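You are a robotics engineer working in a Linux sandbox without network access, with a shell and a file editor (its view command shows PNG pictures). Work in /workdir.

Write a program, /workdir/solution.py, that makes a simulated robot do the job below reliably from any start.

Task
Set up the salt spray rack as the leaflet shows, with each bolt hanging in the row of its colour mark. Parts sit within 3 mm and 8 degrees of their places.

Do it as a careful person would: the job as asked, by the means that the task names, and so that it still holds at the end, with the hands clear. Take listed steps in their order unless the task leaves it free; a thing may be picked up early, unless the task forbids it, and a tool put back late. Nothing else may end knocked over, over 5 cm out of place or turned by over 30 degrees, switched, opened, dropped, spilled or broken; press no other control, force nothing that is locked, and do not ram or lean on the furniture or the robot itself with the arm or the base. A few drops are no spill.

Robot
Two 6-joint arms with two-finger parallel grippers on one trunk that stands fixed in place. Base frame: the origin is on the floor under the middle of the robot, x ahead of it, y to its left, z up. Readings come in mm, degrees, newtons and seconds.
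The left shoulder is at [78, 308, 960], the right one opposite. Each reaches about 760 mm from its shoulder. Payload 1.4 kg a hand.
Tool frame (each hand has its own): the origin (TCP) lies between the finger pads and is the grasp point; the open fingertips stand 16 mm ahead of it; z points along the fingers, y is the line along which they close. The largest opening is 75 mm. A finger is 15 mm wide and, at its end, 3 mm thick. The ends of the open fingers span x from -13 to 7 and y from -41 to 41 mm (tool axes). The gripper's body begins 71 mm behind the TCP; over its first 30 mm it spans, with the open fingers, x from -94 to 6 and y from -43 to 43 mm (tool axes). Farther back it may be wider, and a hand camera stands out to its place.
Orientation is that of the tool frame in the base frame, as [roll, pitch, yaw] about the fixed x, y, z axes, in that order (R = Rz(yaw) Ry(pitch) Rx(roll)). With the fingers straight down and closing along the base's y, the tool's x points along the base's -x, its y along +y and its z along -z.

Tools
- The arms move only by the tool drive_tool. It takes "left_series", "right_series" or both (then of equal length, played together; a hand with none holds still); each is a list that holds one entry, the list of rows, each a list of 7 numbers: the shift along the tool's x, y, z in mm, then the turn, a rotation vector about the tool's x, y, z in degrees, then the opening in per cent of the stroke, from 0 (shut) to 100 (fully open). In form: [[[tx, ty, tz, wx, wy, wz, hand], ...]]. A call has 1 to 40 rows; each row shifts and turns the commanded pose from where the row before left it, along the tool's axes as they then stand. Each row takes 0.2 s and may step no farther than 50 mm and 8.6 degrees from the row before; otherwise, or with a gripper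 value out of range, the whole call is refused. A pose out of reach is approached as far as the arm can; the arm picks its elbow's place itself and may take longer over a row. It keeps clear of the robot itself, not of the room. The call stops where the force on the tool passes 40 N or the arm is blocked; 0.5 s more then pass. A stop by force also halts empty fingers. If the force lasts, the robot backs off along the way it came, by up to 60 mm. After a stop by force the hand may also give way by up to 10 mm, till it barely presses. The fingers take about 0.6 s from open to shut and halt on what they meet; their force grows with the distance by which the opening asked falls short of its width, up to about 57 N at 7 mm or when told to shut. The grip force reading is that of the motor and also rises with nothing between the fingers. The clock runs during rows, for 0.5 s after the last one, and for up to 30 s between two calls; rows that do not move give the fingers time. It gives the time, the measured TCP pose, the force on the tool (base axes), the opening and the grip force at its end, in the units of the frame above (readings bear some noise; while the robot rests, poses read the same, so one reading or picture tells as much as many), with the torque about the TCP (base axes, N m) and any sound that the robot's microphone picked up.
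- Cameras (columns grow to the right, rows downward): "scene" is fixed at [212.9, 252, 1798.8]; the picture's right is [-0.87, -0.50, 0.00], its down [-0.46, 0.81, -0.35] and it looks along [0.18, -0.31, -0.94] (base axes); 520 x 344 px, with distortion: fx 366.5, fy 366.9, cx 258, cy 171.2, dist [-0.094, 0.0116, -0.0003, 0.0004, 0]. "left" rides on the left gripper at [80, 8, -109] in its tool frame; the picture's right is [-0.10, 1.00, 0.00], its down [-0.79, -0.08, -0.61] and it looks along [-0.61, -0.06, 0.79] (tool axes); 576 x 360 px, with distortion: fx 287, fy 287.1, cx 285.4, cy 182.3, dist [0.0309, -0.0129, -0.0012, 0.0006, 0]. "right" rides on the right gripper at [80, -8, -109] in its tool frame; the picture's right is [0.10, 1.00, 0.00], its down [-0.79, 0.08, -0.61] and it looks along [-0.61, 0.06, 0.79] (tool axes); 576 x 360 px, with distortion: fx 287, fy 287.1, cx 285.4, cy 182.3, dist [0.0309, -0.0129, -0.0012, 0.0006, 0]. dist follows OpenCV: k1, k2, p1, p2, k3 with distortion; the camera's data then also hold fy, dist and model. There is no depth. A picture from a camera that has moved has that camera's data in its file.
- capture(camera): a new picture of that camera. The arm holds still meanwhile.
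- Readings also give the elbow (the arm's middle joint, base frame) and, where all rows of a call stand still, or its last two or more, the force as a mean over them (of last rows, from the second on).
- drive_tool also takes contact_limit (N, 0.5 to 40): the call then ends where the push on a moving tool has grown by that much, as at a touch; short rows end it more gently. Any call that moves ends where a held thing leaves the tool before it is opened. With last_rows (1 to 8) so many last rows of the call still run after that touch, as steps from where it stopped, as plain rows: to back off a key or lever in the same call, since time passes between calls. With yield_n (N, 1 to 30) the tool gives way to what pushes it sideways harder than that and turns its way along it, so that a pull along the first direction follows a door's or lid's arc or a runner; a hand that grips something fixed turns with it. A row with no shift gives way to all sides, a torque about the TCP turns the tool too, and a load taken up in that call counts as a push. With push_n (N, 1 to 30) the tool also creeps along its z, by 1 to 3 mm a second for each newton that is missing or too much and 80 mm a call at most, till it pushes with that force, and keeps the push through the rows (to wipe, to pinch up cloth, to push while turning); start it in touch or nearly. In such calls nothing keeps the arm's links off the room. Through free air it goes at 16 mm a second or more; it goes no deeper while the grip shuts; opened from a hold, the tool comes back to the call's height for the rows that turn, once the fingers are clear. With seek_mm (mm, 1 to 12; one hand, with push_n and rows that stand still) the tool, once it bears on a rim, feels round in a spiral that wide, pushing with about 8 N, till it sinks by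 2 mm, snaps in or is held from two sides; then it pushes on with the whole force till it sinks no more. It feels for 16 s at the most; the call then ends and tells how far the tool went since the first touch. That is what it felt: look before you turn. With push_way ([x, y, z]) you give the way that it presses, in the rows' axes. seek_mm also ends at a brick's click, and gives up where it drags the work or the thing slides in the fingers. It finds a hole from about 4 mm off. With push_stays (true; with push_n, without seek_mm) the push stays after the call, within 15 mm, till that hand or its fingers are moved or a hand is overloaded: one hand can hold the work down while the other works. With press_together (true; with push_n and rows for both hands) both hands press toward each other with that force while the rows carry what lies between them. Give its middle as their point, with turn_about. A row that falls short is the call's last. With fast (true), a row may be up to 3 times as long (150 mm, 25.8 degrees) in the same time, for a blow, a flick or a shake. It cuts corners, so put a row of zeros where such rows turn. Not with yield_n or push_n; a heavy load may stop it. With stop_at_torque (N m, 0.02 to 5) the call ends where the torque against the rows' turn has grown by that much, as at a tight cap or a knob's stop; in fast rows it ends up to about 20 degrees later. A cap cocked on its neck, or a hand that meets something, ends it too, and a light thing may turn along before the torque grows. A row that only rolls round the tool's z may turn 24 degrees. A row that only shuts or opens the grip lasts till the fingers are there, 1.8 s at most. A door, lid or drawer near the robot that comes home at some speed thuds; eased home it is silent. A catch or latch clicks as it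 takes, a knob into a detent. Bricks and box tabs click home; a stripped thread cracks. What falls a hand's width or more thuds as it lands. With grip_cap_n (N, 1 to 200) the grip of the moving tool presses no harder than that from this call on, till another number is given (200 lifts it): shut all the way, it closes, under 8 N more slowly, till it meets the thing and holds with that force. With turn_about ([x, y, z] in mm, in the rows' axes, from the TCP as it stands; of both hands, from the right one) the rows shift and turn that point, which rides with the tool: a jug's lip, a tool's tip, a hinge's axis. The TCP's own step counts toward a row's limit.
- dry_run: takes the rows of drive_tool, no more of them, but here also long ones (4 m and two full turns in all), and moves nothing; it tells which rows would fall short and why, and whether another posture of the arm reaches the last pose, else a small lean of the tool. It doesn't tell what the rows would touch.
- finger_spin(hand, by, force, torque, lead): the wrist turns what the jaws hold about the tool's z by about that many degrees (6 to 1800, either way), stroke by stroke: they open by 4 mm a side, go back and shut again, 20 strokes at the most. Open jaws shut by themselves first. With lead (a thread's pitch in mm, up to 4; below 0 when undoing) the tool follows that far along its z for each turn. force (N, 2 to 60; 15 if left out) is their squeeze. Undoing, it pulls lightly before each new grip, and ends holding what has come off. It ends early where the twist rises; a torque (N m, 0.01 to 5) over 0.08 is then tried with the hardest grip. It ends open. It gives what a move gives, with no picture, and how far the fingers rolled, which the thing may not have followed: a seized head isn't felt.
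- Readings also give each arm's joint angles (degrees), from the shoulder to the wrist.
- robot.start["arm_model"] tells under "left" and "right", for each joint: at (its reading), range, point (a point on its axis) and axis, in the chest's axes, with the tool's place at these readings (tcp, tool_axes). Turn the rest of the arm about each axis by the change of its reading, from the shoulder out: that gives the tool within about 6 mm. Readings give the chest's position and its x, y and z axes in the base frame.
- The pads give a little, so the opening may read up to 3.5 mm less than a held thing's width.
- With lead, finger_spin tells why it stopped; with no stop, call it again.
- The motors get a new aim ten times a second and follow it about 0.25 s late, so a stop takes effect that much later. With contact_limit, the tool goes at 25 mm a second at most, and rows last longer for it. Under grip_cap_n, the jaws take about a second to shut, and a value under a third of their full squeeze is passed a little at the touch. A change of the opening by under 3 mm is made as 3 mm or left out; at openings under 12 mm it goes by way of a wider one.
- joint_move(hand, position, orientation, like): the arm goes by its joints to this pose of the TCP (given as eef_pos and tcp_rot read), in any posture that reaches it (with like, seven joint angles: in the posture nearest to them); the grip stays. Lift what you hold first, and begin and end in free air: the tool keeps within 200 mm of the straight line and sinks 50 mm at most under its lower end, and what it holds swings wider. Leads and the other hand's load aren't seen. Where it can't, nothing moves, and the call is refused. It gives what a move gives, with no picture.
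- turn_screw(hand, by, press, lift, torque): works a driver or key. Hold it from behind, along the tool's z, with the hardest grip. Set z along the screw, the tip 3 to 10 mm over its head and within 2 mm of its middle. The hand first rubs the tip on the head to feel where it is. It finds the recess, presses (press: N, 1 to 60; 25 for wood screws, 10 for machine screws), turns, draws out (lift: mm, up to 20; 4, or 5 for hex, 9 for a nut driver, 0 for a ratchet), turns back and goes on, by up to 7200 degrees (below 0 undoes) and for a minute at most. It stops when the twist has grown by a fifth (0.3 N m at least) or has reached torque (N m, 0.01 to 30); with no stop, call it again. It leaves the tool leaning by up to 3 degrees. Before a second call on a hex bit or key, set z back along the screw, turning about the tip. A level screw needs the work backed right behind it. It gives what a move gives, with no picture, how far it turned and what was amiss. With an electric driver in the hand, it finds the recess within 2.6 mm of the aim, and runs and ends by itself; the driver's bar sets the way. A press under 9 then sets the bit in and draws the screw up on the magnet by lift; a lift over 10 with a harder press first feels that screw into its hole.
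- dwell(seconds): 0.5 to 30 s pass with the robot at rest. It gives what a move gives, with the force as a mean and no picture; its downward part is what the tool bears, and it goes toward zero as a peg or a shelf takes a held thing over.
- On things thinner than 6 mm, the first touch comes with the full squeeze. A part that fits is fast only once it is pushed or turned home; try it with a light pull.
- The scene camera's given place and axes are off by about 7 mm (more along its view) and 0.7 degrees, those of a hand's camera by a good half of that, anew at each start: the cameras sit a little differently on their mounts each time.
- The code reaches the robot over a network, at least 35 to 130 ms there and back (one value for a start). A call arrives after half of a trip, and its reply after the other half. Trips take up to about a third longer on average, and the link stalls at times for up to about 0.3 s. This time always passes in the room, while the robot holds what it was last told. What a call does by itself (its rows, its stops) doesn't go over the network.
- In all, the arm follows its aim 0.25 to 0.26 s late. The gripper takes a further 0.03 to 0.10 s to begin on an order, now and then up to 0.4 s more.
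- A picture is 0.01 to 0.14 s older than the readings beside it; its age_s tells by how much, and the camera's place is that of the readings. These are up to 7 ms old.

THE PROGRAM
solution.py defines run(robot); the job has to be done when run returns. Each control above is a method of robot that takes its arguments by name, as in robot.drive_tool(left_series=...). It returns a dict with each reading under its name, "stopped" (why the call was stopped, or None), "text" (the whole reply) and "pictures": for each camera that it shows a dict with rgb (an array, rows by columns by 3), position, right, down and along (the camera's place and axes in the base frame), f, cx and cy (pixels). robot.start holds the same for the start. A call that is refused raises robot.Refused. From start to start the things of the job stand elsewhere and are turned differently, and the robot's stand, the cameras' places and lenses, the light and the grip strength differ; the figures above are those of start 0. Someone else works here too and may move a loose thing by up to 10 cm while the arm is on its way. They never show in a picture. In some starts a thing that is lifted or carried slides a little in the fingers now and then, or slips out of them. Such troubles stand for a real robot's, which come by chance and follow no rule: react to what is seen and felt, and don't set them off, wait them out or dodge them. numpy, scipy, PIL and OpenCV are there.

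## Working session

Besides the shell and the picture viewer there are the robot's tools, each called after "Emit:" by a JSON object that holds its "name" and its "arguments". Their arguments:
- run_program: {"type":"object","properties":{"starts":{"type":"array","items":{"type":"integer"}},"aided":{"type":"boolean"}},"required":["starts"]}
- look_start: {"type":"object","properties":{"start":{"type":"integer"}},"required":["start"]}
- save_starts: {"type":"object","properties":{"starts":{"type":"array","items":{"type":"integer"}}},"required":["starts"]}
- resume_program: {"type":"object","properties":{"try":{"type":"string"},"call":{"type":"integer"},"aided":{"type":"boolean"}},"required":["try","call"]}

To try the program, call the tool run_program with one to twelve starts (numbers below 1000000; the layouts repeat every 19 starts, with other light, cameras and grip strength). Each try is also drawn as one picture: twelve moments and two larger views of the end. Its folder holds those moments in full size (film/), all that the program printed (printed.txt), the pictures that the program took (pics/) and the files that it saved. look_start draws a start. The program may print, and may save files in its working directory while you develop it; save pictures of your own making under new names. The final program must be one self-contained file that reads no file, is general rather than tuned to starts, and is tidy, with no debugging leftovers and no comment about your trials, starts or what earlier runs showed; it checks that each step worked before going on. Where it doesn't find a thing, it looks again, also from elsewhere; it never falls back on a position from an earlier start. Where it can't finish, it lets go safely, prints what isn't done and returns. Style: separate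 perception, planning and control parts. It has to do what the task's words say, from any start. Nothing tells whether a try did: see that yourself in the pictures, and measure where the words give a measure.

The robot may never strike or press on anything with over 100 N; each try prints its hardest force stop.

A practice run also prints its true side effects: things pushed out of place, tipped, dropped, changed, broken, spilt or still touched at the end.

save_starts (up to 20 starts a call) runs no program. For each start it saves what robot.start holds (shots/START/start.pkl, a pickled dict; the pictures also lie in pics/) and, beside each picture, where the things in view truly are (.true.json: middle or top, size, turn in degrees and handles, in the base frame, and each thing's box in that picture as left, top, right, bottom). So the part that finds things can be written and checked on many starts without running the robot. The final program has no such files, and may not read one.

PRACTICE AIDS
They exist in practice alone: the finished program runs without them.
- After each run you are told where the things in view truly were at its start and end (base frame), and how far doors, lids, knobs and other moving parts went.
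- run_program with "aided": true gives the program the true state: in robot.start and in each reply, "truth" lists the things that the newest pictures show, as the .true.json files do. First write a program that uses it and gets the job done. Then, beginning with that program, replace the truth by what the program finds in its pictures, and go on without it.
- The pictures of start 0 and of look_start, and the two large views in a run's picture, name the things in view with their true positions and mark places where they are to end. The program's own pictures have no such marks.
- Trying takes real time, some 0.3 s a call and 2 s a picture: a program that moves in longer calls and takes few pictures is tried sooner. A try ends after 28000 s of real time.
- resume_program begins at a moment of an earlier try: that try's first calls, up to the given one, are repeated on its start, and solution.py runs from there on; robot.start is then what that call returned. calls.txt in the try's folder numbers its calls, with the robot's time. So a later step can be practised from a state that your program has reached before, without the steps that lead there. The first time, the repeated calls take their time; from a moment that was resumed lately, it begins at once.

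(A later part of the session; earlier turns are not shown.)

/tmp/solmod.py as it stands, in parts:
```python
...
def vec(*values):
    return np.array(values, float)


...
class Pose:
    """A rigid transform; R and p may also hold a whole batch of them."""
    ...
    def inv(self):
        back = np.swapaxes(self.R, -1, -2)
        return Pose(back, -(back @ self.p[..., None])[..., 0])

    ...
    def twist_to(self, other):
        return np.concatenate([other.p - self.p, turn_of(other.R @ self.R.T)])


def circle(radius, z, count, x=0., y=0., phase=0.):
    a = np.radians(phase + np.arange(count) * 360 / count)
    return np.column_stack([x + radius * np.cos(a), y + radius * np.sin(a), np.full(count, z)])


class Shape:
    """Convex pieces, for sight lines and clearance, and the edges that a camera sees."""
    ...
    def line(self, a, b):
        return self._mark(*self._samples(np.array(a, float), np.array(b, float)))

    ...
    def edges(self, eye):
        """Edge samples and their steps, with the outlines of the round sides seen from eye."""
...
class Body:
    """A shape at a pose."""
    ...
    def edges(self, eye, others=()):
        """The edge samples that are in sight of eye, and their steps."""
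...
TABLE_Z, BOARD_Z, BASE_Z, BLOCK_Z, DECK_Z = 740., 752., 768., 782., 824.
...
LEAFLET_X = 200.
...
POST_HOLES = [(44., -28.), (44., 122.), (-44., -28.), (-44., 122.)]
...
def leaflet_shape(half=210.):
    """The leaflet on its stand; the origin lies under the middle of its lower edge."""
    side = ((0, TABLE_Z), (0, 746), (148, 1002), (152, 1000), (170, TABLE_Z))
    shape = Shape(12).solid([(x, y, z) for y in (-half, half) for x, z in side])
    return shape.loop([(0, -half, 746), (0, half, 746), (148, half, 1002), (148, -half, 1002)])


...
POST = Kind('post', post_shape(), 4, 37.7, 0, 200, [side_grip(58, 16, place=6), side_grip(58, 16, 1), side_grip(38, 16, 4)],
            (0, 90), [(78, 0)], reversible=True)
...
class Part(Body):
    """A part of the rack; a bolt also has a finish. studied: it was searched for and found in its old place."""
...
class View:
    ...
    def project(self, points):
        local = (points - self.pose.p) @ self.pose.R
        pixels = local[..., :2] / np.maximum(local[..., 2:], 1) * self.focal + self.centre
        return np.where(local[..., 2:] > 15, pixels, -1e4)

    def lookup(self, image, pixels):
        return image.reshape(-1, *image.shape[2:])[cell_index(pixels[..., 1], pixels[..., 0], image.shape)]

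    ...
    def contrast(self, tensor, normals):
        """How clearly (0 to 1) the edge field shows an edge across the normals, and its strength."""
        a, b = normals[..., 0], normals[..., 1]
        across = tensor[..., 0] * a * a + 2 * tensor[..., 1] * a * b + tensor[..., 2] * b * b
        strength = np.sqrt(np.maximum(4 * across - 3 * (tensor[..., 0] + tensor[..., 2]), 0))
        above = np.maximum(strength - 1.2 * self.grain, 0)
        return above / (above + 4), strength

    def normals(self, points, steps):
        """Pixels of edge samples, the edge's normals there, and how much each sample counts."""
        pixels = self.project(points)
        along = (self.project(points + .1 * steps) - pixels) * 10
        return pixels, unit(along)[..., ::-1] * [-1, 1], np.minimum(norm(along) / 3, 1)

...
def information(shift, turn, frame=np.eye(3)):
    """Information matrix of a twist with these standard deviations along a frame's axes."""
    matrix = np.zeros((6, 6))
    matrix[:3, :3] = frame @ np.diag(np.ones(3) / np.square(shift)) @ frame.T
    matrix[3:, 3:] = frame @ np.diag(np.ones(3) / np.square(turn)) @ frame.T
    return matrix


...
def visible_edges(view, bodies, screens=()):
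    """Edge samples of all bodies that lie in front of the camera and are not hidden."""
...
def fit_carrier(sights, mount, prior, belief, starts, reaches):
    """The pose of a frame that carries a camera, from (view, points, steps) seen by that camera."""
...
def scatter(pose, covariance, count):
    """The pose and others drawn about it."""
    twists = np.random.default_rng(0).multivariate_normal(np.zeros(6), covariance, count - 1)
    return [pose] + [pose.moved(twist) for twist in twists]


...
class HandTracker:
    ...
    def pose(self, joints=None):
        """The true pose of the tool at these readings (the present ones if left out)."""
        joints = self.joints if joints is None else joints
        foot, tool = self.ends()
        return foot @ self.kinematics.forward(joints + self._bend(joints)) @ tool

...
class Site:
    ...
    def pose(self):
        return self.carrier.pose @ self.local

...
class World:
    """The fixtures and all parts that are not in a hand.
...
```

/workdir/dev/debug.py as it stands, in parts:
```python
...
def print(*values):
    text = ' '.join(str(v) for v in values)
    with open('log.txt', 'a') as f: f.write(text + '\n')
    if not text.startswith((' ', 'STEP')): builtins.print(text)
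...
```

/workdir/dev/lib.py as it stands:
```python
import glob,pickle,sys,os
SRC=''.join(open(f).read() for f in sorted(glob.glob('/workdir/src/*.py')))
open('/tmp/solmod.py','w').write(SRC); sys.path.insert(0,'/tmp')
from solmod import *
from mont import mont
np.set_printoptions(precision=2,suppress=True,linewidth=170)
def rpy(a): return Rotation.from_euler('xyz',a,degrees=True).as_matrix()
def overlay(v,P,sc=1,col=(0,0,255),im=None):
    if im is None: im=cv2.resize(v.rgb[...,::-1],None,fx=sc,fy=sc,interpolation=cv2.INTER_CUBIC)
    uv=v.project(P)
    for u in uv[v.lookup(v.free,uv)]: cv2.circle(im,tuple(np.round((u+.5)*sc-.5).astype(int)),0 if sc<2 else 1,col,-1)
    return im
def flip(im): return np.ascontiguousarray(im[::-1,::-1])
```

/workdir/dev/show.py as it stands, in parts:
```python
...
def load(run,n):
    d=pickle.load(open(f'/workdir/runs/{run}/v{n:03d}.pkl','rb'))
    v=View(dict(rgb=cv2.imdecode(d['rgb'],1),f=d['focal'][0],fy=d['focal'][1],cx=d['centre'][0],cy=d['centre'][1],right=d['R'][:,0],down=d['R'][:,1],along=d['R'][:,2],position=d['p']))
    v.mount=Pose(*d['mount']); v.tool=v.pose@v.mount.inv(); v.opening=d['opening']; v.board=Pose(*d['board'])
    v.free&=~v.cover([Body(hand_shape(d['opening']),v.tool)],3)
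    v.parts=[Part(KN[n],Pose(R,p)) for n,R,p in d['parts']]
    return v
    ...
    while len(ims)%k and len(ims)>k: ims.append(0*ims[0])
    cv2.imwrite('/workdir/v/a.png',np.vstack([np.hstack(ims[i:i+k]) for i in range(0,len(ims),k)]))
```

```bash
cd /workdir && f(){ grep -vE "^    look|reach" runs/$1/log.txt | cut -c1-190; }; f 015_start110 | grep -vE "lower 42" | grep -A50 "STEP a zinc bolt (34.*try 1"; echo; f 015_start110 | grep -E "STEP a zinc|placed|hop|does not" | sed -n '15,50p'
```

```text
STEP a zinc bolt (34, 92.0, 781.7) try 1
  hop 1.7 take 0.6 direct 1.7 arm 1 width 24.0 at 55.0 tilt 25 skew 0 goal
  hop 1.2 take 0.4 direct 1.2 arm -1 width 24.0 at 55.0 tilt 20 skew 0 goal
    refit bolt 0.6 91 [ 1.27  1.56  0.21 -0.06 -0.48 -1.6 ]
    at grip [0.36 0.63 0.59] [-0.01  0.04 -0.02]
    gripped 23.5 54.0
    inspect  0.58 0.61 61 0.2 [-1.23 -0.17  0.37 -0.06 -0.91 -0.25] [-0.88 -0.22 -0.69 -0.04 -1.33 -0.37]
    inspect  0.59 0.6 59 0.2 [-0.14 -0.03  0.03  0.03 -0.2  -0.07] [ 0.26 -0.07 -0.96 -0.02 -0.48 -0.4 ]
    inspect  0.58 0.57 59 0.2 [ 0.01  0.06 -0.01 -0.03  0.02  0.01] [ 0.2   0.15 -0.1  -0.06  0.3   0.24]
    refit base 0.7 135 [ 0.11 -0.07  0.   -0.   -0.    0.19]
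    hover 2.5 [-1.05 -3.11 56.96 -0.89  0.35 -0.14]
    lower 27.2 [ 0.43  0.83 27.04  0.14 -0.5   0.3 ] [-0.2, -0.3, 0.9]
    lower 14.0 [ 0.5   0.35 13.71  0.28 -0.13  0.01] [0.2, 0.9, 2.3]
    lower 1.5 [-0.15  0.62  3.38  0.1  -0.08  0.19] [0.3, -0.1, 3.8]
    refit bolt 0.43 53 [ 0.35  0.06  0.3   0.02 -0.18  4.58]
    placed [0.4  4.58]
STEP a zinc bolt (34, 92.0, 781.7) try 2
  hop 6.7 take 0.6 direct 6.7 arm 1 width 24.0 at 55.0 tilt 25 skew 0 goal
  hop 7.4 take 7.0 direct 7.4 arm 1 width 24.0 at 55.0 tilt 5 skew 0 goal
    refit bolt 0.66 89 [-0.04  0.9  -0.05 -0.04 -0.42  1.11]
    at grip [ 1.15 -0.63  0.41] [-0.28  0.18  0.06]
    gripped 23.2 54.2
    inspect  0.68 0.68 59 0.2 [-0.25 -0.37  0.12  0.35 -0.46  0.  ] [-0.44 -0.4  -0.02  0.35 -0.95 -0.2 ]
    inspect  0.71 0.71 60 0.1 [ 0.   -0.05  0.04  0.1  -0.07 -0.05] [ 0.24 -0.02 -0.49  0.1  -0.22 -0.15]
    inspect SLID 0.56 0.65 60 1.6 [-0.02 -0.03  0.    0.03 -0.02 -0.01] [ 2.53  0.11 -2.03 -0.11  3.71 -0.07]
    inspect  0.6 0.6 59 0.2 [ 0.01 -0.01  0.   -0.   -0.   -0.  ] [ 0.41  0.05 -0.46 -0.12  0.09 -0.18]
    refit base 0.69 252 [ 0.01 -0.19 -0.07 -0.03 -0.01 -0.03]
    hover 10.0 [ 1.46  0.77 61.51 -0.06 -0.09  0.22]
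    lower 38 [ 12.82 -10.89  61.46  -2.43  -3.23  -0.  ] [-1.4, 0.6, 11.0]
    inspect SLID 0.46 0.66 60 2.2 [-0.45  0.13  0.18 -0.14  0.08 -0.08] [-0.03  0.22 -2.32 -0.18  1.21 -0.03]
      seen 0 [ 13.47 -10.12  62.93  -1.43  -2.99   0.17]
    lower 38 [ 12.31 -11.48  62.3   -2.62  -2.68  -0.16] [-2.4, 2.5, 11.8]
    inspect SLID 0.44 0.69 61 3.4 [ 0.29  0.09 -0.2  -0.13  0.38 -0.13] [-1.16  0.13 -1.62 -0.16 -0.03 -0.02]
      seen 1 [ 13.47 -11.21  62.98  -2.62  -2.95  -0.04]
    lower 38 [11.92 -8.66 62.34 -2.   -2.12 -0.19] [1.3, -0.1, 11.7]
    inspect SLID 0.45 0.68 60 2.8 [-0.4  -0.01  0.17 -0.04  0.04 -0.06] [-0.97  0.05 -1.69 -0.06  0.33 -0.01]
      seen 2 [11.99 -8.53 62.5  -1.7  -1.98 -0.3 ]
    lower 38 [ 6.46 -4.31 61.44 -1.22 -0.92  0.06] [2.3, -1.4, 12.4]
    inspect SLID 0.5 0.68 59 2.0 [-1.16 -0.1   0.44  0.06  0.15  0.07] [ 2.44 -0.02 -4.49 -0.01  3.58 -0.35]
      seen 3 [ 4.02 -0.66 62.35  1.72  1.01  0.26]
    lower 38 [ 4.2  -4.57 61.01 -1.93 -1.38 -0.26] [-0.1, 1.1, 11.9]
    lower 34 [ 5.66 -5.42 60.87 -2.15 -1.78 -0.08] [1.4, 0.6, 12.5]
    inspect SLID 0.47 0.69 61 3.1 [-0.06  0.05 -0.07 -0.13  0.48 -0.19] [-1.05  0.08 -1.79 -0.16  0.36 -0.25]
      seen 4 [ 4.83 -4.47 61.12 -1.82 -1.61  0.08]
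    lower 38 [ 3.99 -3.37 62.35 -1.45 -1.27 -0.31] [1.0, -0.2, 11.6]
    inspect SLID 0.46 0.72 61 2.1 [-0.76  0.22  0.41 -0.31 -0.17  0.15] [-0.28  0.12 -2.4  -0.18  0.56 -0.12]
      seen 5 [ 4.46 -2.08 62.82 -0.91 -1.22 -0.39]
    lower 38 [ 1.61 -0.65 62.29 -1.12 -1.08  0.19] [1.6, -0.3, 11.5]
    inspect SLID 0.47 0.67 61 3.0 [-0.07  0.02 -0.04 -0.19  0.35 -0.22] [-0.94  0.   -1.93 -0.12  0.1  -0.31]
      seen 6 [ 2.39 -0.66 63.11 -1.17 -1.11  0.31]
    lower 38 [-0.76 -0.61 62.68 -0.53 -0.72 -0.03] [0.8, 0.0, 12.2]

  hop 0.3 take 0.2 direct 0.3 arm 1 width 16 at 53.0 tilt 10 skew 0 goal
  hop 0.3 take 0.1 direct 0.3 arm 1 width 16 at 53.0 tilt 10 skew 0 goal
    placed [0.81 0.62]
  hop 0.3 take 0.2 direct 0.3 arm 1 width 16 at 53.0 tilt 5 skew 0 goal
    placed [0.75 1.33]
  hop 0.8 take 0.2 direct 0.8 arm 1 width 50 at 17.0 tilt 0 skew 0 goal
    placed [0.06 0.21]
STEP a zinc bolt (34, 92.0, 781.7) try 1
  hop 1.7 take 0.6 direct 1.7 arm 1 width 24.0 at 55.0 tilt 25 skew 0 goal
  hop 1.2 take 0.4 direct 1.2 arm -1 width 24.0 at 55.0 tilt 20 skew 0 goal
    placed [0.4  4.58]
STEP a zinc bolt (34, 92.0, 781.7) try 2
  hop 6.7 take 0.6 direct 6.7 arm 1 width 24.0 at 55.0 tilt 25 skew 0 goal
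  hop 7.4 take 7.0 direct 7.4 arm 1 width 24.0 at 55.0 tilt 5 skew 0 goal
    placed [4.14 1.69]
a zinc bolt: the bolt does not go into its place
STEP a zinc bolt (34, 92.0, 781.7) try 3
STEP a zinc bolt (34, 92.0, 781.7) try 4
  hop 8.8 take 7.8 direct 8.8 arm 1 width 24.0 at 55.0 tilt 1 skew 0 goal
  hop 7.0 take 0.9 direct 7.0 arm 1 width 24.0 at 55.0 tilt 25 skew 0 goal
    placed [3.17 1.59]
a zinc bolt: the bolt does not go into its place
STEP a zinc bolt (34, 92.0, 781.7) try 5
STEP a zinc bolt (-34, 92.0, 781.7) try 1
  hop 1.0 take 0.6 direct 1.0 arm -1 width 24.0 at 55.0 tilt 9 skew 0 goal
    placed [0.84 1.25]
  hop 3.2 take 1.1 direct 3.2 arm -1 width 24.0 at 55.0 tilt 10 skew 0 goal
  hop 1.8 take 0.5 direct 1.8 arm -1 width 24.0 at 55.0 tilt 15 skew 0 goal
    placed [0.88 1.65]
  hop 2.2 take 1.1 direct 2.2 arm -1 width 24.0 at 55.0 tilt 10 skew 0 goal
    placed [0.82 1.17]
  hop 46.4 take 7.4 direct 86.1 arm -1 width 27.7 at 55.0 tilt 15 skew 0 (array([ 249., -543.,  748.]), array([-0.7 , -0.7 ,  0.09]))
  hop 51.8 take 11.0 direct 1000.6 arm -1 width 15.6 at 38.0 tilt 18 skew 0 (array([ 249., -543.,  748.]), array([-0.7 , -0.7 ,  0.09]))
    placed [1.2  1.22]
  hop 54.3 take 11.3 direct 1000.6 arm -1 width 15.6 at 38.0 tilt 14 skew 0 (array([ 429., -443.,  748.]), array([-0.7 , -0.7 ,  0.09]))
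  hop 11.4 take 5.8 direct 11.4 arm -1 width 27.7 at 55.0 tilt 36 skew 0 goal
```

```bash
cd /workdir && grep -A32 "STEP the deck.*try 1" runs/015_start97/log.txt | grep -E "look|inspect|hover|seen" | cut -c1-150; grep -A32 "STEP the deck.*try 1" runs/014_start99/log.txt | grep -E "look|inspect|hover|seen" | cut -c1-150
```

```text
    look 54 l t 307.1 0.53 458 [-4.76 -5.01 -3.45  0.    0.11 -0.49]
    look 55 l t 312.2 0.57 88 [-0.32 -0.44 -0.28 -0.14  0.13  0.01]
    inspect  0.59 0.59 293 0.1 [-0.4   0.04  0.16  0.25 -0.24  0.17] [-0.38  0.04  0.12  0.25 -0.24  0.17]
    look 56 l t 314.9 0.55 66 [-0.85 -0.05 -0.89 -0.05  0.25  0.02]
    inspect  0.55 0.55 292 0.0 [ 0.04 -0.01 -0.04 -0.03  0.01 -0.01] [ 0.05 -0.01 -0.07 -0.03  0.01 -0.02]
    look 57 l t 319.9 0.57 73 [ 0.37  2.55 -1.04  0.47  1.16 -0.03]
    inspect  0.55 0.63 293 2.2 [-0.02  0.03 -0.01  0.01 -0.01  0.01] [-0.76 -0.71  0.43 -0.48  0.36 -0.1 ]
    hover 0.0 [-0.26  4.41 16.25  0.6   1.14 -0.13]
    look 58 l t 324.2 0.58 65 [ 0.42  0.51  0.45  0.13 -0.13  0.  ]
    inspect  0.53 0.64 293 2.3 [-0.01  0.01 -0.    0.01  0.    0.03] [-0.71 -0.77  0.31 -0.52  0.42 -0.11]
      seen 0 [ 4.71  1.45 11.84  0.8  -2.03 -0.18]
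    look 59 l t 328.9 0.59 75 [ 0.09  0.14  0.05  0.05  0.04 -0.04]
    inspect SLID 0.53 0.63 293 1.9 [-0.    0.02 -0.01  0.    0.04  0.02] [-0.91  0.23  0.72  0.11  0.3   0.03]
      seen 1 [ 1.98  2.5  11.46  0.61 -0.61 -0.56]
    look 60 l t 333.4 0.57 93 [-0.37 -0.13  0.04 -0.01  0.02 -0.06]
    inspect SLID 0.56 0.64 297 1.7 [-1.5  -0.3  -0.11 -0.2  -0.11 -0.06] [-0.91  0.17 -1.42  0.22  0.11  0.06]
      seen 2 [-1.35 -3.01 12.39 -0.32 -0.18 -0.38]
    look 61 l t 337.9 0.57 86 [-0.43 -0.34 -0.08  0.    0.06 -0.11]
    look 44 l t 243.9 0.5 445 [-0.88 -0.98 -0.05 -0.13  0.01 -0.12]
    look 45 l t 249.0 0.54 89 [-0.26  0.02 -0.04 -0.06  0.1   0.03]
    inspect  0.63 0.63 297 0.0 [-0.01  0.17 -0.   -0.01 -0.3  -0.12] [-0.    0.17 -0.02 -0.02 -0.3  -0.12]
    look 46 l t 251.9 0.51 93 [-0.55 -0.44 -0.86 -0.09  0.14 -0.01]
    inspect  0.63 0.63 298 0.0 [-0.01 -0.01 -0.06  0.02 -0.01  0.01] [ 0.   -0.01 -0.09  0.02 -0.01  0.01]
    look 47 l t 257.2 0.52 84 [-0.04  1.07  0.82 -0.05  0.9  -0.15]
    inspect  0.61 0.61 298 0.1 [-0.06  0.02 -0.02  0.04 -0.07 -0.  ] [-0.06  0.07 -0.05  0.1  -0.08  0.01]
    hover 0.0 [-1.29  3.21 18.38  0.62  1.33 -0.3 ]
    look 48 l t 261.5 0.58 78 [ 0.76  0.47  1.03 -0.02 -0.02 -0.21]
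    inspect  0.57 0.55 298 1.3 [ 0.01  0.03 -0.01 -0.01  0.03  0.01] [-0.41  0.23  0.21 -0.01  0.32 -0.3 ]
      seen 0 [ 3.45  1.8  11.64  0.6  -0.68 -0.38]
    look 49 l t 265.9 0.57 69 [ 0.77  0.81  0.16 -0.01  0.03  0.08]
    inspect  0.52 0.63 302 2.5 [-2.43 -0.7   0.47  0.2  -0.    0.08] [-1.67  0.27 -1.25  0.26  0.45  0.07]
      seen 1 [ 4.84 -2.11 11.67 -0.31 -0.66 -0.3 ]
    look 50 l t 270.4 0.52 86 [0.21 0.18 0.01 0.04 0.01 0.07]
    inspect  0.52 0.62 301 2.1 [ 0.01 -0.   -0.12 -0.02  0.11  0.01] [ 0.86  0.23 -1.93 -0.5   0.63 -0.1 ]
      seen 2 [-1.28 -0.72 11.28 -0.22 -0.29  0.32]
```

```bash
cd /workdir/dev && cat > x2.py <<'EOF'
from show import *
ims=[]
for a in sys.argv[1:]:
    run,n=a.split(':'); v=load(run,int(n)); w=World(v.board)
    im=cv2.resize(v.rgb[...,::-1],None,fx=1.5,fy=1.5,interpolation=cv2.INTER_CUBIC)
    P=visible_edges(v,w.fixtures+v.parts)[0]
    uv=v.project(P)
    for u in uv[v.lookup(v.free,uv)]: cv2.circle(im,tuple(np.round((u+.5)*1.5-.5).astype(int)),0,(0,0,255),-1); cv2.circle(im,tuple(np.round((u+.5)*1.5+.5).astype(int)),0,(0,0,255),-1)
    im=flip(im); cv2.putText(im,a,(4,18),0,.6,(0,255,255),2); ims.append(im)
if len(ims)%2: ims.append(0*ims[0])
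cv2.imwrite('/workdir/v/a.png',np.vstack([np.hstack(ims[i:i+2]) for i in range(0,len(ims),2)]))
EOF
python x2.py 015_start97:56 015_start97:57 015_start97:59 014_start99:50
```

```text
(no output)
```

View /workdir/v/a.png

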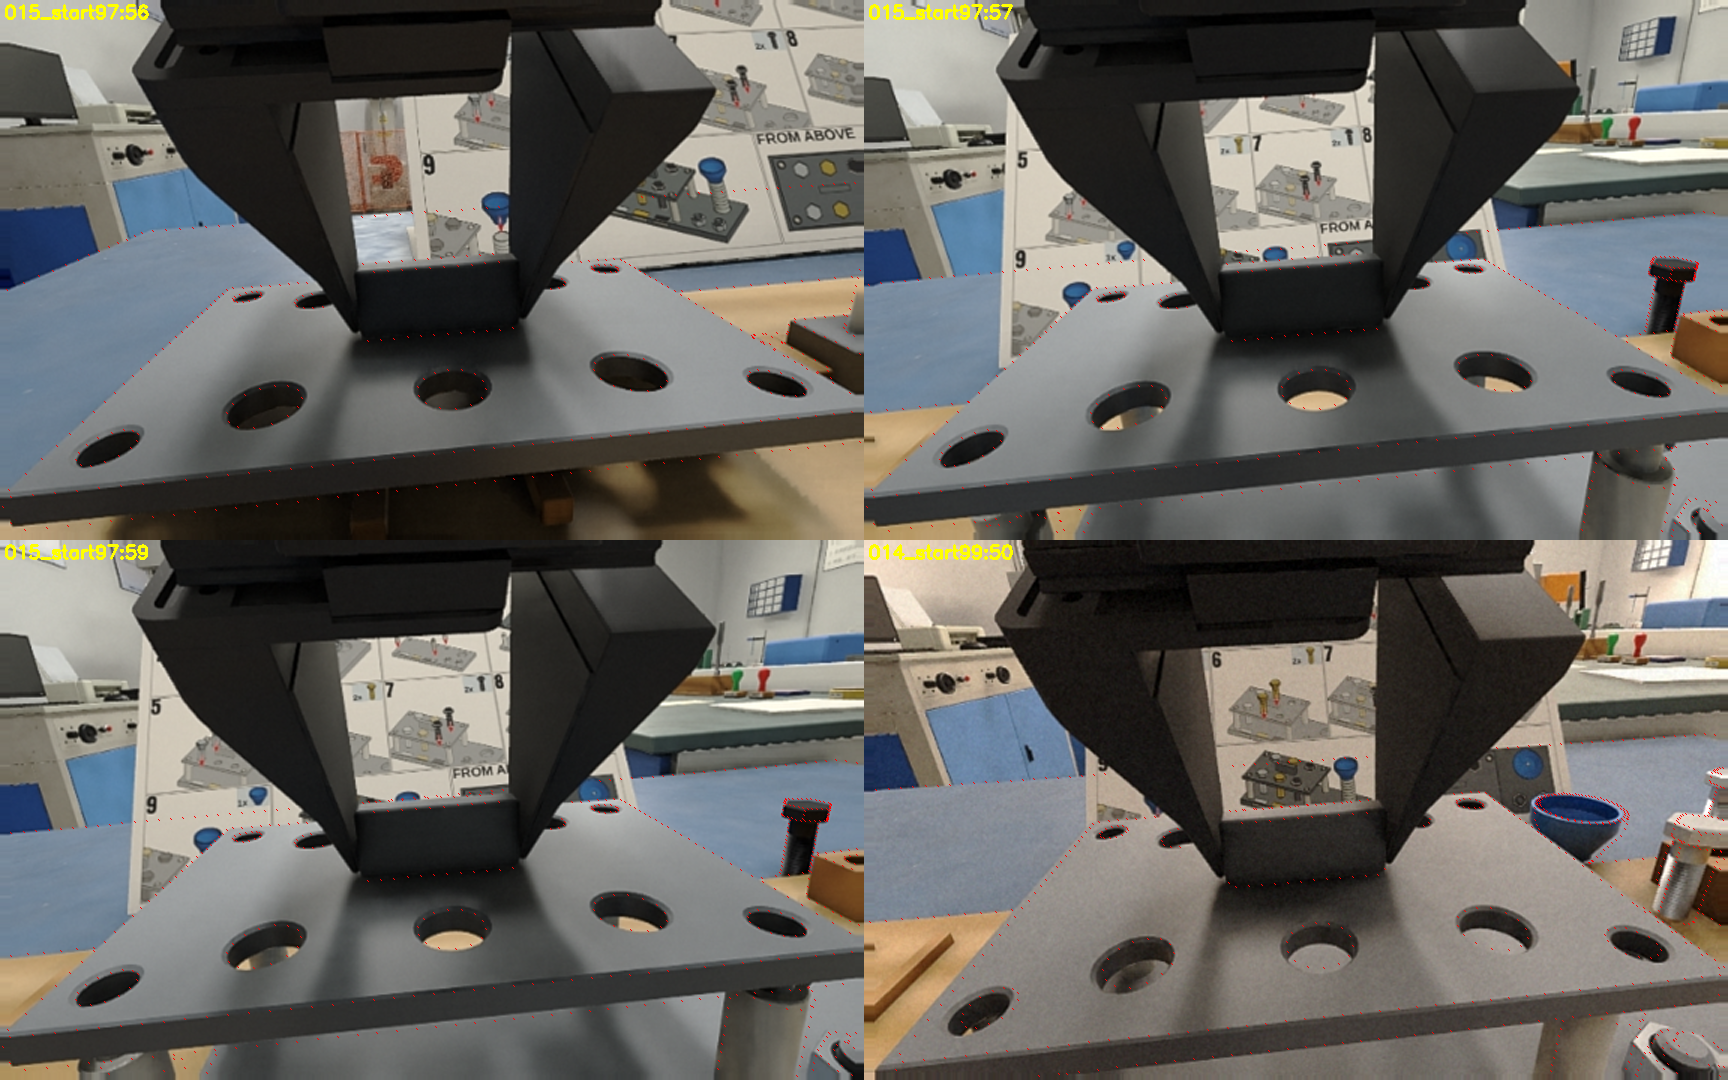

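```bash
cd /workdir/dev && cat > x3.py <<'EOF'
from show import *
import glob
def trial(run,n):
    v=load(run,n); w=World(v.board); tool=v.tool
    posts=[Part(POST,v.board@Pose(None,(x,y,BASE_Z-10))) for x,y in POST_HOLES]
    held=v.parts[-1]; rest=[p for p in v.parts[:-1] if p.kind is not POST]
    out=[]
    for lm,sc in ((w.fixtures,posts+rest+[held]),(w.fixtures+posts,rest+[held]),(w.fixtures+posts+rest,[held])):
        v.pose=tool@v.mount
        starts=[tool]
        for reaches in ((6,4,3),(2,2)):
            v.pose=starts[0]@v.mount
            fit=fit_carrier([(v,*visible_edges(v,lm,sc))],v.mount,tool,information(2,.5),starts,reaches); starts=[fit.pose]
        d=held.pose.twist_to(fit.pose@tool.inv()@held.pose)
        out.append(f'{fit.share:.2f} {fit.visible:.0f} {d}')
    print(run,n,' | '.join(out))
for n in (57,58,59,60,61,62): trial('015_start97',n)
for n in (47,48,49,50,51): trial('014_start99',n)
EOF
python x3.py
```

```text
015_start97 57 0.51 114 [ 0.88  0.2  -0.06 -0.02  0.06 -0.1 ] | 0.45 165 [-1.49 -0.64 -0.3   0.06 -0.05  0.36] | 0.47 254 [-1.81 -0.04  0.33  0.04 -0.04  0.25]
015_start97 58 0.49 89 [ 0.03  1.1   0.46  0.03 -0.   -0.16] | 0.37 127 [-0.76 -0.03  0.88  0.13  0.03  0.16] | 0.45 208 [-0.76  0.32  0.83  0.12  0.    0.22]
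015_start97 59 0.48 112 [ 0.46  0.51  0.14 -0.01 -0.01 -0.18] | 0.46 138 [-0.42 -1.85 -1.44 -0.02 -0.19  0.15] | 0.47 231 [-0.69 -1.66 -1.46 -0.09 -0.31  0.25]
015_start97 60 0.48 122 [-0.02  0.52  0.27 -0.04  0.04 -0.14] | 0.42 164 [-0.35 -1.09 -0.57 -0.01 -0.06  0.16] | 0.45 267 [-1.21 -0.34  0.05 -0.01 -0.04  0.2 ]
015_start97 61 0.49 121 [-0.23  0.25  0.18 -0.   -0.   -0.07] | 0.40 157 [ 0.11 -0.01 -0.06 -0.01 -0.02 -0.09] | 0.44 247 [-0.83 -0.77 -0.12  0.02 -0.08  0.21]
015_start97 62 0.50 118 [-0.29  0.36  0.33  0.03  0.   -0.03] | 0.41 133 [ 1.72 -0.81 -0.7  -0.04 -0.04 -0.18] | 0.44 241 [-1.53  0.06  0.66  0.05 -0.01  0.17]
014_start99 47 0.49 109 [ 0.72  1.05  0.63 -0.07  0.15 -0.23] | 0.41 142 [-1.16 -0.99 -0.17  0.1  -0.01  0.32] | 0.48 344 [-0.73 -1.08 -0.92 -0.06 -0.25  0.16]
014_start99 48 0.51 104 [ 0.12  0.22  0.11 -0.02  0.01 -0.05] | 0.45 125 [-0.21  0.15  0.22  0.01  0.    0.  ] | 0.48 320 [-2.24  0.69  0.87  0.03 -0.04  0.12]
014_start99 49 0.50 96 [ 0.26  0.14 -0.02 -0.04  0.01 -0.01] | 0.43 118 [ 0.5   0.   -0.04 -0.04  0.02 -0.03] | 0.48 319 [-2.15 -0.43 -0.1   0.04 -0.18  0.33]
014_start99 50 0.48 116 [-0.24  0.37  0.55  0.06  0.06  0.14] | 0.40 139 [-0.06 -0.48  0.27  0.11  0.03  0.24] | 0.42 365 [-0.68 -1.18 -0.57 -0.16 -0.11 -0.61]
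014_start99 51 0.45 117 [-0.2  -0.26 -0.06  0.01 -0.02 -0.01] | 0.43 130 [ 0.54 -0.16 -0.4  -0.05 -0.03 -0.13] | 0.45 364 [-1.14 -0.18  0.26 -0.   -0.09  0.01]
```

```bash
cd /workdir/dev && cat > x4.py <<'EOF'
from show import *
ims=[]
for a in sys.argv[1:]:
    run,n=a.split(':'); v=load(run,int(n)); w=World(v.board)
    posts=[Part(POST,v.board@Pose(None,(x,y,BASE_Z-10))) for x,y in POST_HOLES]
    held=v.parts[-1]; rest=[p for p in v.parts[:-1] if p.kind is not POST]
    print([ (v.board.inv()@p.pose).p.round(1) for p in v.parts if p.kind is POST])
    sc=3
    im=cv2.resize(np.clip(v.rgb[...,::-1]*1.4,0,255).astype(np.uint8),None,fx=sc,fy=sc,interpolation=cv2.INTER_CUBIC)
    overlay(v,visible_edges(v,w.fixtures+posts+rest,[held])[0],sc,im=im)
    overlay(v,held.edges(v.pose.p)[0],sc,im=im,col=(0,255,0))
    im=flip(im)[150*sc:]; cv2.putText(im,a,(4,18),0,.6,(0,255,255),2); ims.append(im)
cv2.imwrite('/workdir/v/a.png',np.vstack(ims))
EOF
python x4.py 015_start97:57 014_start99:47
```

```text
[array([ 44.6, -28.4, 758.2]), array([ 45.2, 122.1, 758.2]), array([-43.8, -27. , 757.9]), array([-43.2, 122.7, 757.9])]
[array([ 44.6, -27.4, 758.4]), array([ 44.7, 122.3, 758.1]), array([-43.8, -28.3, 758.1]), array([-43.8, 121.6, 757.9])]
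```

View /workdir/v/a.png

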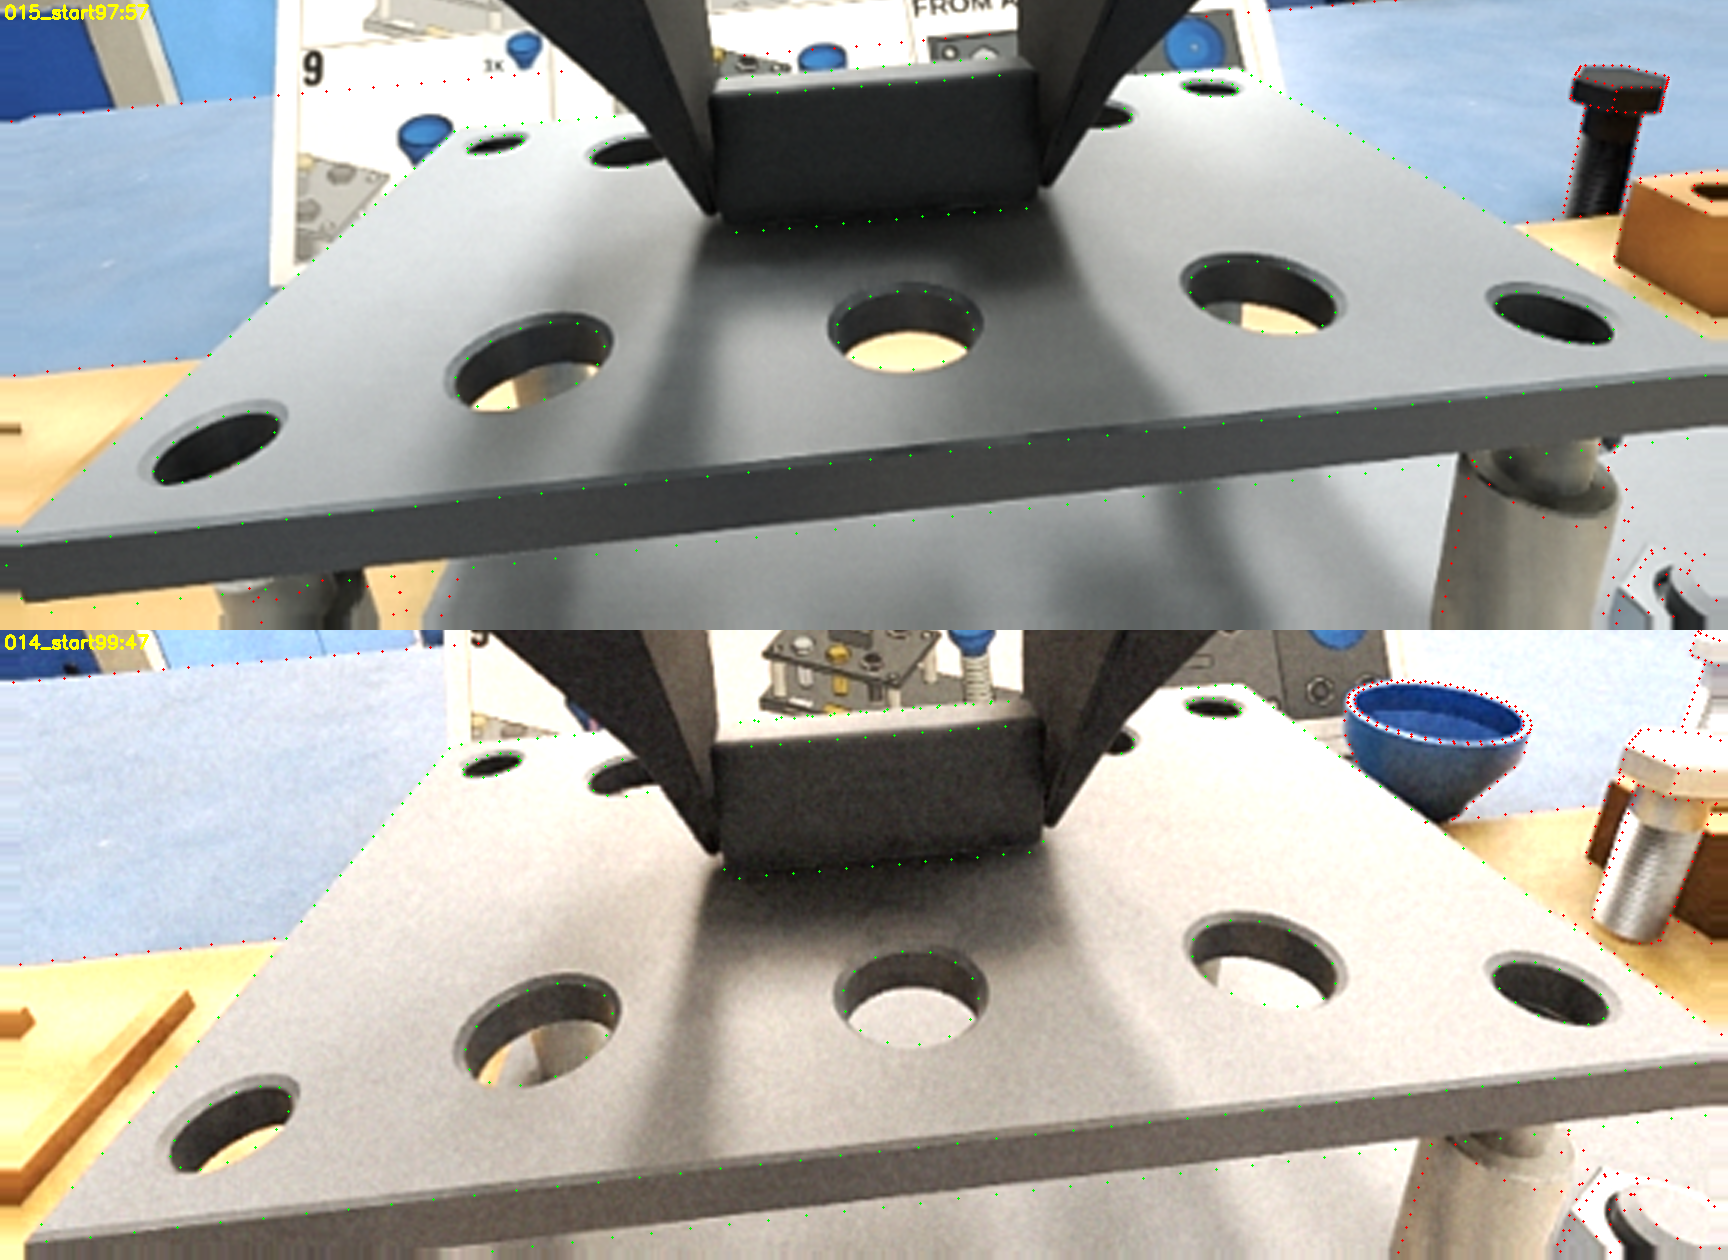

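```bash
cd /workdir/dev && cat > x3.py <<'EOF'
from show import *
import glob
def trial(run,n):
    v=load(run,n); w=World(v.board); tool=v.tool
    leaf=Body(leaflet_shape(390), v.board @ Pose(None, (LEAFLET_X - 15, 0, 0)))
    posts=[Part(POST,v.board@Pose(None,(x,y,BASE_Z-10))) for x,y in POST_HOLES]
    held=v.parts[-1]; rest=[p for p in v.parts[:-1] if p.kind is not POST]
    out=[]
    for lm,sc,cnt in ((w.fixtures+posts,rest+[held,leaf],1),(w.fixtures+posts,rest+[held,leaf],40),(w.fixtures+posts+rest,[held,leaf],40)):
        v.pose=tool@v.mount
        B=information(3,.6); starts=scatter(tool,np.linalg.inv(B),cnt)
        for reaches in ((6,4,3),(2,2)):
            v.pose=starts[0]@v.mount
            fit=fit_carrier([(v,*visible_edges(v,lm,sc))],v.mount,tool,B,starts,reaches); starts=[fit.pose]
        d=held.pose.twist_to(fit.pose@tool.inv()@held.pose)
        out.append(f'{fit.matched:.0f}/{fit.visible:.0f} {d.round(1)}')
    print(run,n,' | '.join(out))
for n in (57,58,59,60,61,62): trial('015_start97',n)
for n in (47,48,49,50,51): trial('014_start99',n)
EOF
python x3.py; cd ..; for r in runs/014_* runs/015_*; do echo $r $(grep -A14 "STEP the deck.*try 1" $r/log.txt | grep -E "hop|look" | awk '/hop/{printf "w%s t%s ",$10,$14} /look/{v=$7" "$8$9$10$11$12$13} END{print v}') $(grep -A200 "STEP the deck.*try 1" $r/log.txt | sed '/placed/q' | grep -c seen); done
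```

```text
015_start97 57 52/103 [-1.4 -1.  -0.1  0.3 -0.5  0.3] | 56/105 [ 0.6 -2.9 -2.2  0.2 -0.8  0.2] | 104/192 [ 0.5 -2.9 -2.2  0.1 -0.9  0.2]
015_start97 58 28/72 [-1.  -0.   1.2  0.3 -0.   0.2] | 38/96 [-4.4 -0.5  0.8  0.5 -0.9  0.6] | 83/178 [-4.4 -0.5  0.8  0.5 -0.9  0.7]
015_start97 59 50/89 [-0.4 -2.2 -1.2  0.2 -0.7  0.2] | 52/88 [ 0.2 -2.8 -1.6  0.2 -0.8  0.2] | 100/180 [-0.  -2.6 -1.5  0.2 -0.8  0.2]
015_start97 60 54/104 [ 0.3 -1.9 -1.9  0.  -0.7  0.1] | 54/104 [ 0.2 -1.9 -1.9  0.  -0.7  0.1] | 103/194 [ 0.1 -2.  -1.8  0.  -0.7  0.1]
015_start97 61 35/94 [-0.3 -0.4 -0.   0.1 -0.2  0. ] | 48/114 [-2.4 -2.1  0.2  0.4 -0.6  0.5] | 95/197 [-2.5 -2.1 -0.5  0.3 -0.8  0.5]
015_start97 62 33/91 [ 0.4 -1.8 -1.9  0.  -0.8  0. ] | 49/102 [-0.9 -2.7 -1.7  0.2 -1.   0.3] | 99/190 [-0.9 -2.7 -1.6  0.2 -1.   0.3]
014_start99 47 44/86 [-1.  -1.6 -0.4  0.2 -0.6  0.2] | 44/86 [-1.  -1.6 -0.4  0.2 -0.6  0.3] | 163/288 [-0.7 -1.9 -1.1  0.2 -0.8  0.1]
014_start99 48 29/70 [-0.3 -0.5 -0.3  0.  -0.3  0.1] | 37/83 [-3.4 -1.6  0.3  0.4 -0.7  0.6] | 145/267 [-2.1 -2.6 -1.3  0.3 -1.   0.5]
014_start99 49 23/62 [ 0.9 -0.  -0.1 -0.   0.2 -0.1] | 33/71 [-2.1 -1.7 -1.1  0.3 -0.8  0.4] | 149/265 [-1.9 -1.9 -1.3  0.2 -0.9  0.4]
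014_start99 50 28/85 [-0.  -1.2  0.9  0.3  0.3  0.4] | 40/103 [-3.8 -3.3  0.2  0.4 -0.4  0.3] | 169/328 [-3.8 -3.6 -1.   0.2 -0.9  0.1]
014_start99 51 29/78 [ 0.5 -0.   0.1  0.   0.2 -0.1] | 38/97 [-2.5 -2.6 -0.4  0.4 -0.7  0.6] | 166/323 [-2.5 -2.7 -1.3  0.2 -1.1  0.5]
runs/014_start101 w50 t45 157 [0.350.29-0.180.20.16 0
runs/014_start105 w50 t25 127 [-0.66-0.29-0.360.0.14-0.06] 0
runs/014_start107 w50 t30 278 [-0.79-0.160.13-0.030.07-0.12] 0
runs/014_start108 w50 t25 95 [-0.58-0.14-0.53-0.020.150. 0
runs/014_start98 w50 t35 125 [-0.170.35-0.290.060.19-0.05] 0
runs/014_start99 w50 t30 84 [-0.041.070.82-0.050.9-0.15] 16
runs/015_start100 w50 t10 169 [-0.220.34-0.250.140.020.03] 0
runs/015_start103 w50 t25 140 [-0.140.32-0.210.110.110.02] 0
runs/015_start104 w50 t25 140 [-0.48-0.41-0.080.010.09-0.03] 0
runs/015_start110 w50 t0 407 [-0.60.24-0.420.120.020.01] 0
runs/015_start112 w50 t35 129 [-0.8-0.44-1.160.020.28-0.1 1
runs/015_start113 w50 t20 149 [-0.450.32-0.460.090.130.01] 0
runs/015_start96 w50 t40 132 [-0.56-0.25-0.92-0.030.23-0.03] 0
runs/015_start97 w50 t35 73 [0.372.55-1.040.471.16 16
```

```bash
cd /workdir/dev && cat > x5.py <<'EOF'
from show import *
import glob
for run in sorted(glob.glob('/workdir/runs/01[45]_*')):
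    run=run.split('/')[-1]; n=len(glob.glob(f'/workdir/runs/{run}/v*.pkl'))
    vs=[load(run,k) for k in list(range(1,13))+list(range(13,n,4))]
    w=World(vs[0].board); res=[]
    for name,(a,b),way in (('x0',((-234,-600),(-234,600)),(1,0,0)),('x1',((466,-600),(466,600)),(1,0,0)),('y0',((-234,-600),(466,-600)),(0,1,0)),('y1',((-234,600),(466,600)),(0,1,0))):
        sh=Shape(10).line((*a,740),(*b,740)); ds=np.arange(-120,121,2.); sc=np.zeros(len(ds)); cnt=np.zeros(len(ds))
        for v in vs:
            blue=(v.rgb[...,2].astype(float)-v.rgb[...,0])/(v.rgb.astype(float).sum(2)+30)
            for i,d in enumerate(ds):
                P=w.board(sh.points+d*vec(*way)); px,nm,wt=v.normals(P,sh.tangents@w.board.R.T)
                wt=wt*v.lookup(v.free,px); sc[i]+=(v.contrast(v.lookup(v.tensor,px),nm)[0]*wt).sum(); cnt[i]+=wt.sum()
        r=sc/(cnt+30); res.append(f'{name} {ds[r.argmax()]:+.0f} ({r.max():.2f}, at0 {r[60]:.2f})')
    print(run,' '.join(res),flush=True)
EOF
python x5.py
```

```text
014_start101 x0 +0 (0.62, at0 0.62) x1 +10 (0.38, at0 0.32) y0 -2 (0.53, at0 0.53) y1 +2 (0.70, at0 0.68)
014_start105 x0 +0 (0.65, at0 0.65) x1 +14 (0.39, at0 0.26) y0 -2 (0.46, at0 0.42) y1 +2 (0.68, at0 0.67)
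014_start107 x0 +0 (0.64, at0 0.64) x1 +12 (0.37, at0 0.31) y0 -2 (0.44, at0 0.41) y1 +2 (0.64, at0 0.63)
014_start108 x0 +0 (0.71, at0 0.71) x1 +14 (0.34, at0 0.26) y0 -2 (0.52, at0 0.46) y1 +2 (0.76, at0 0.76)
014_start98 x0 +0 (0.69, at0 0.69) x1 +12 (0.41, at0 0.32) y0 -2 (0.49, at0 0.44) y1 +2 (0.68, at0 0.64)
014_start99 x0 +0 (0.58, at0 0.58) x1 +8 (0.38, at0 0.31) y0 -2 (0.52, at0 0.45) y1 +2 (0.70, at0 0.68)
015_start100 x0 +0 (0.67, at0 0.67) x1 +16 (0.40, at0 0.27) y0 -2 (0.48, at0 0.43) y1 +2 (0.70, at0 0.68)
015_start103 x0 +0 (0.60, at0 0.60) x1 +16 (0.42, at0 0.23) y0 -2 (0.47, at0 0.45) y1 +4 (0.68, at0 0.64)
015_start104 x0 +0 (0.66, at0 0.66) x1 +12 (0.34, at0 0.25) y0 -2 (0.44, at0 0.43) y1 +2 (0.71, at0 0.69)
015_start110 x0 +2 (0.42, at0 0.41) x1 +18 (0.35, at0 0.23) y0 -2 (0.51, at0 0.49) y1 +4 (0.65, at0 0.57)
015_start112 x0 +0 (0.70, at0 0.70) x1 +14 (0.32, at0 0.25) y0 -2 (0.44, at0 0.42) y1 +2 (0.70, at0 0.69)
015_start113 x0 +0 (0.64, at0 0.64) x1 +14 (0.38, at0 0.24) y0 -2 (0.48, at0 0.48) y1 +2 (0.70, at0 0.68)
015_start96 x0 +0 (0.66, at0 0.66) x1 +16 (0.39, at0 0.29) y0 -2 (0.49, at0 0.48) y1 +0 (0.72, at0 0.72)
015_start97 x0 +0 (0.58, at0 0.58) x1 +14 (0.36, at0 0.30) y0 -2 (0.51, at0 0.51) y1 +2 (0.68, at0 0.65)
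```

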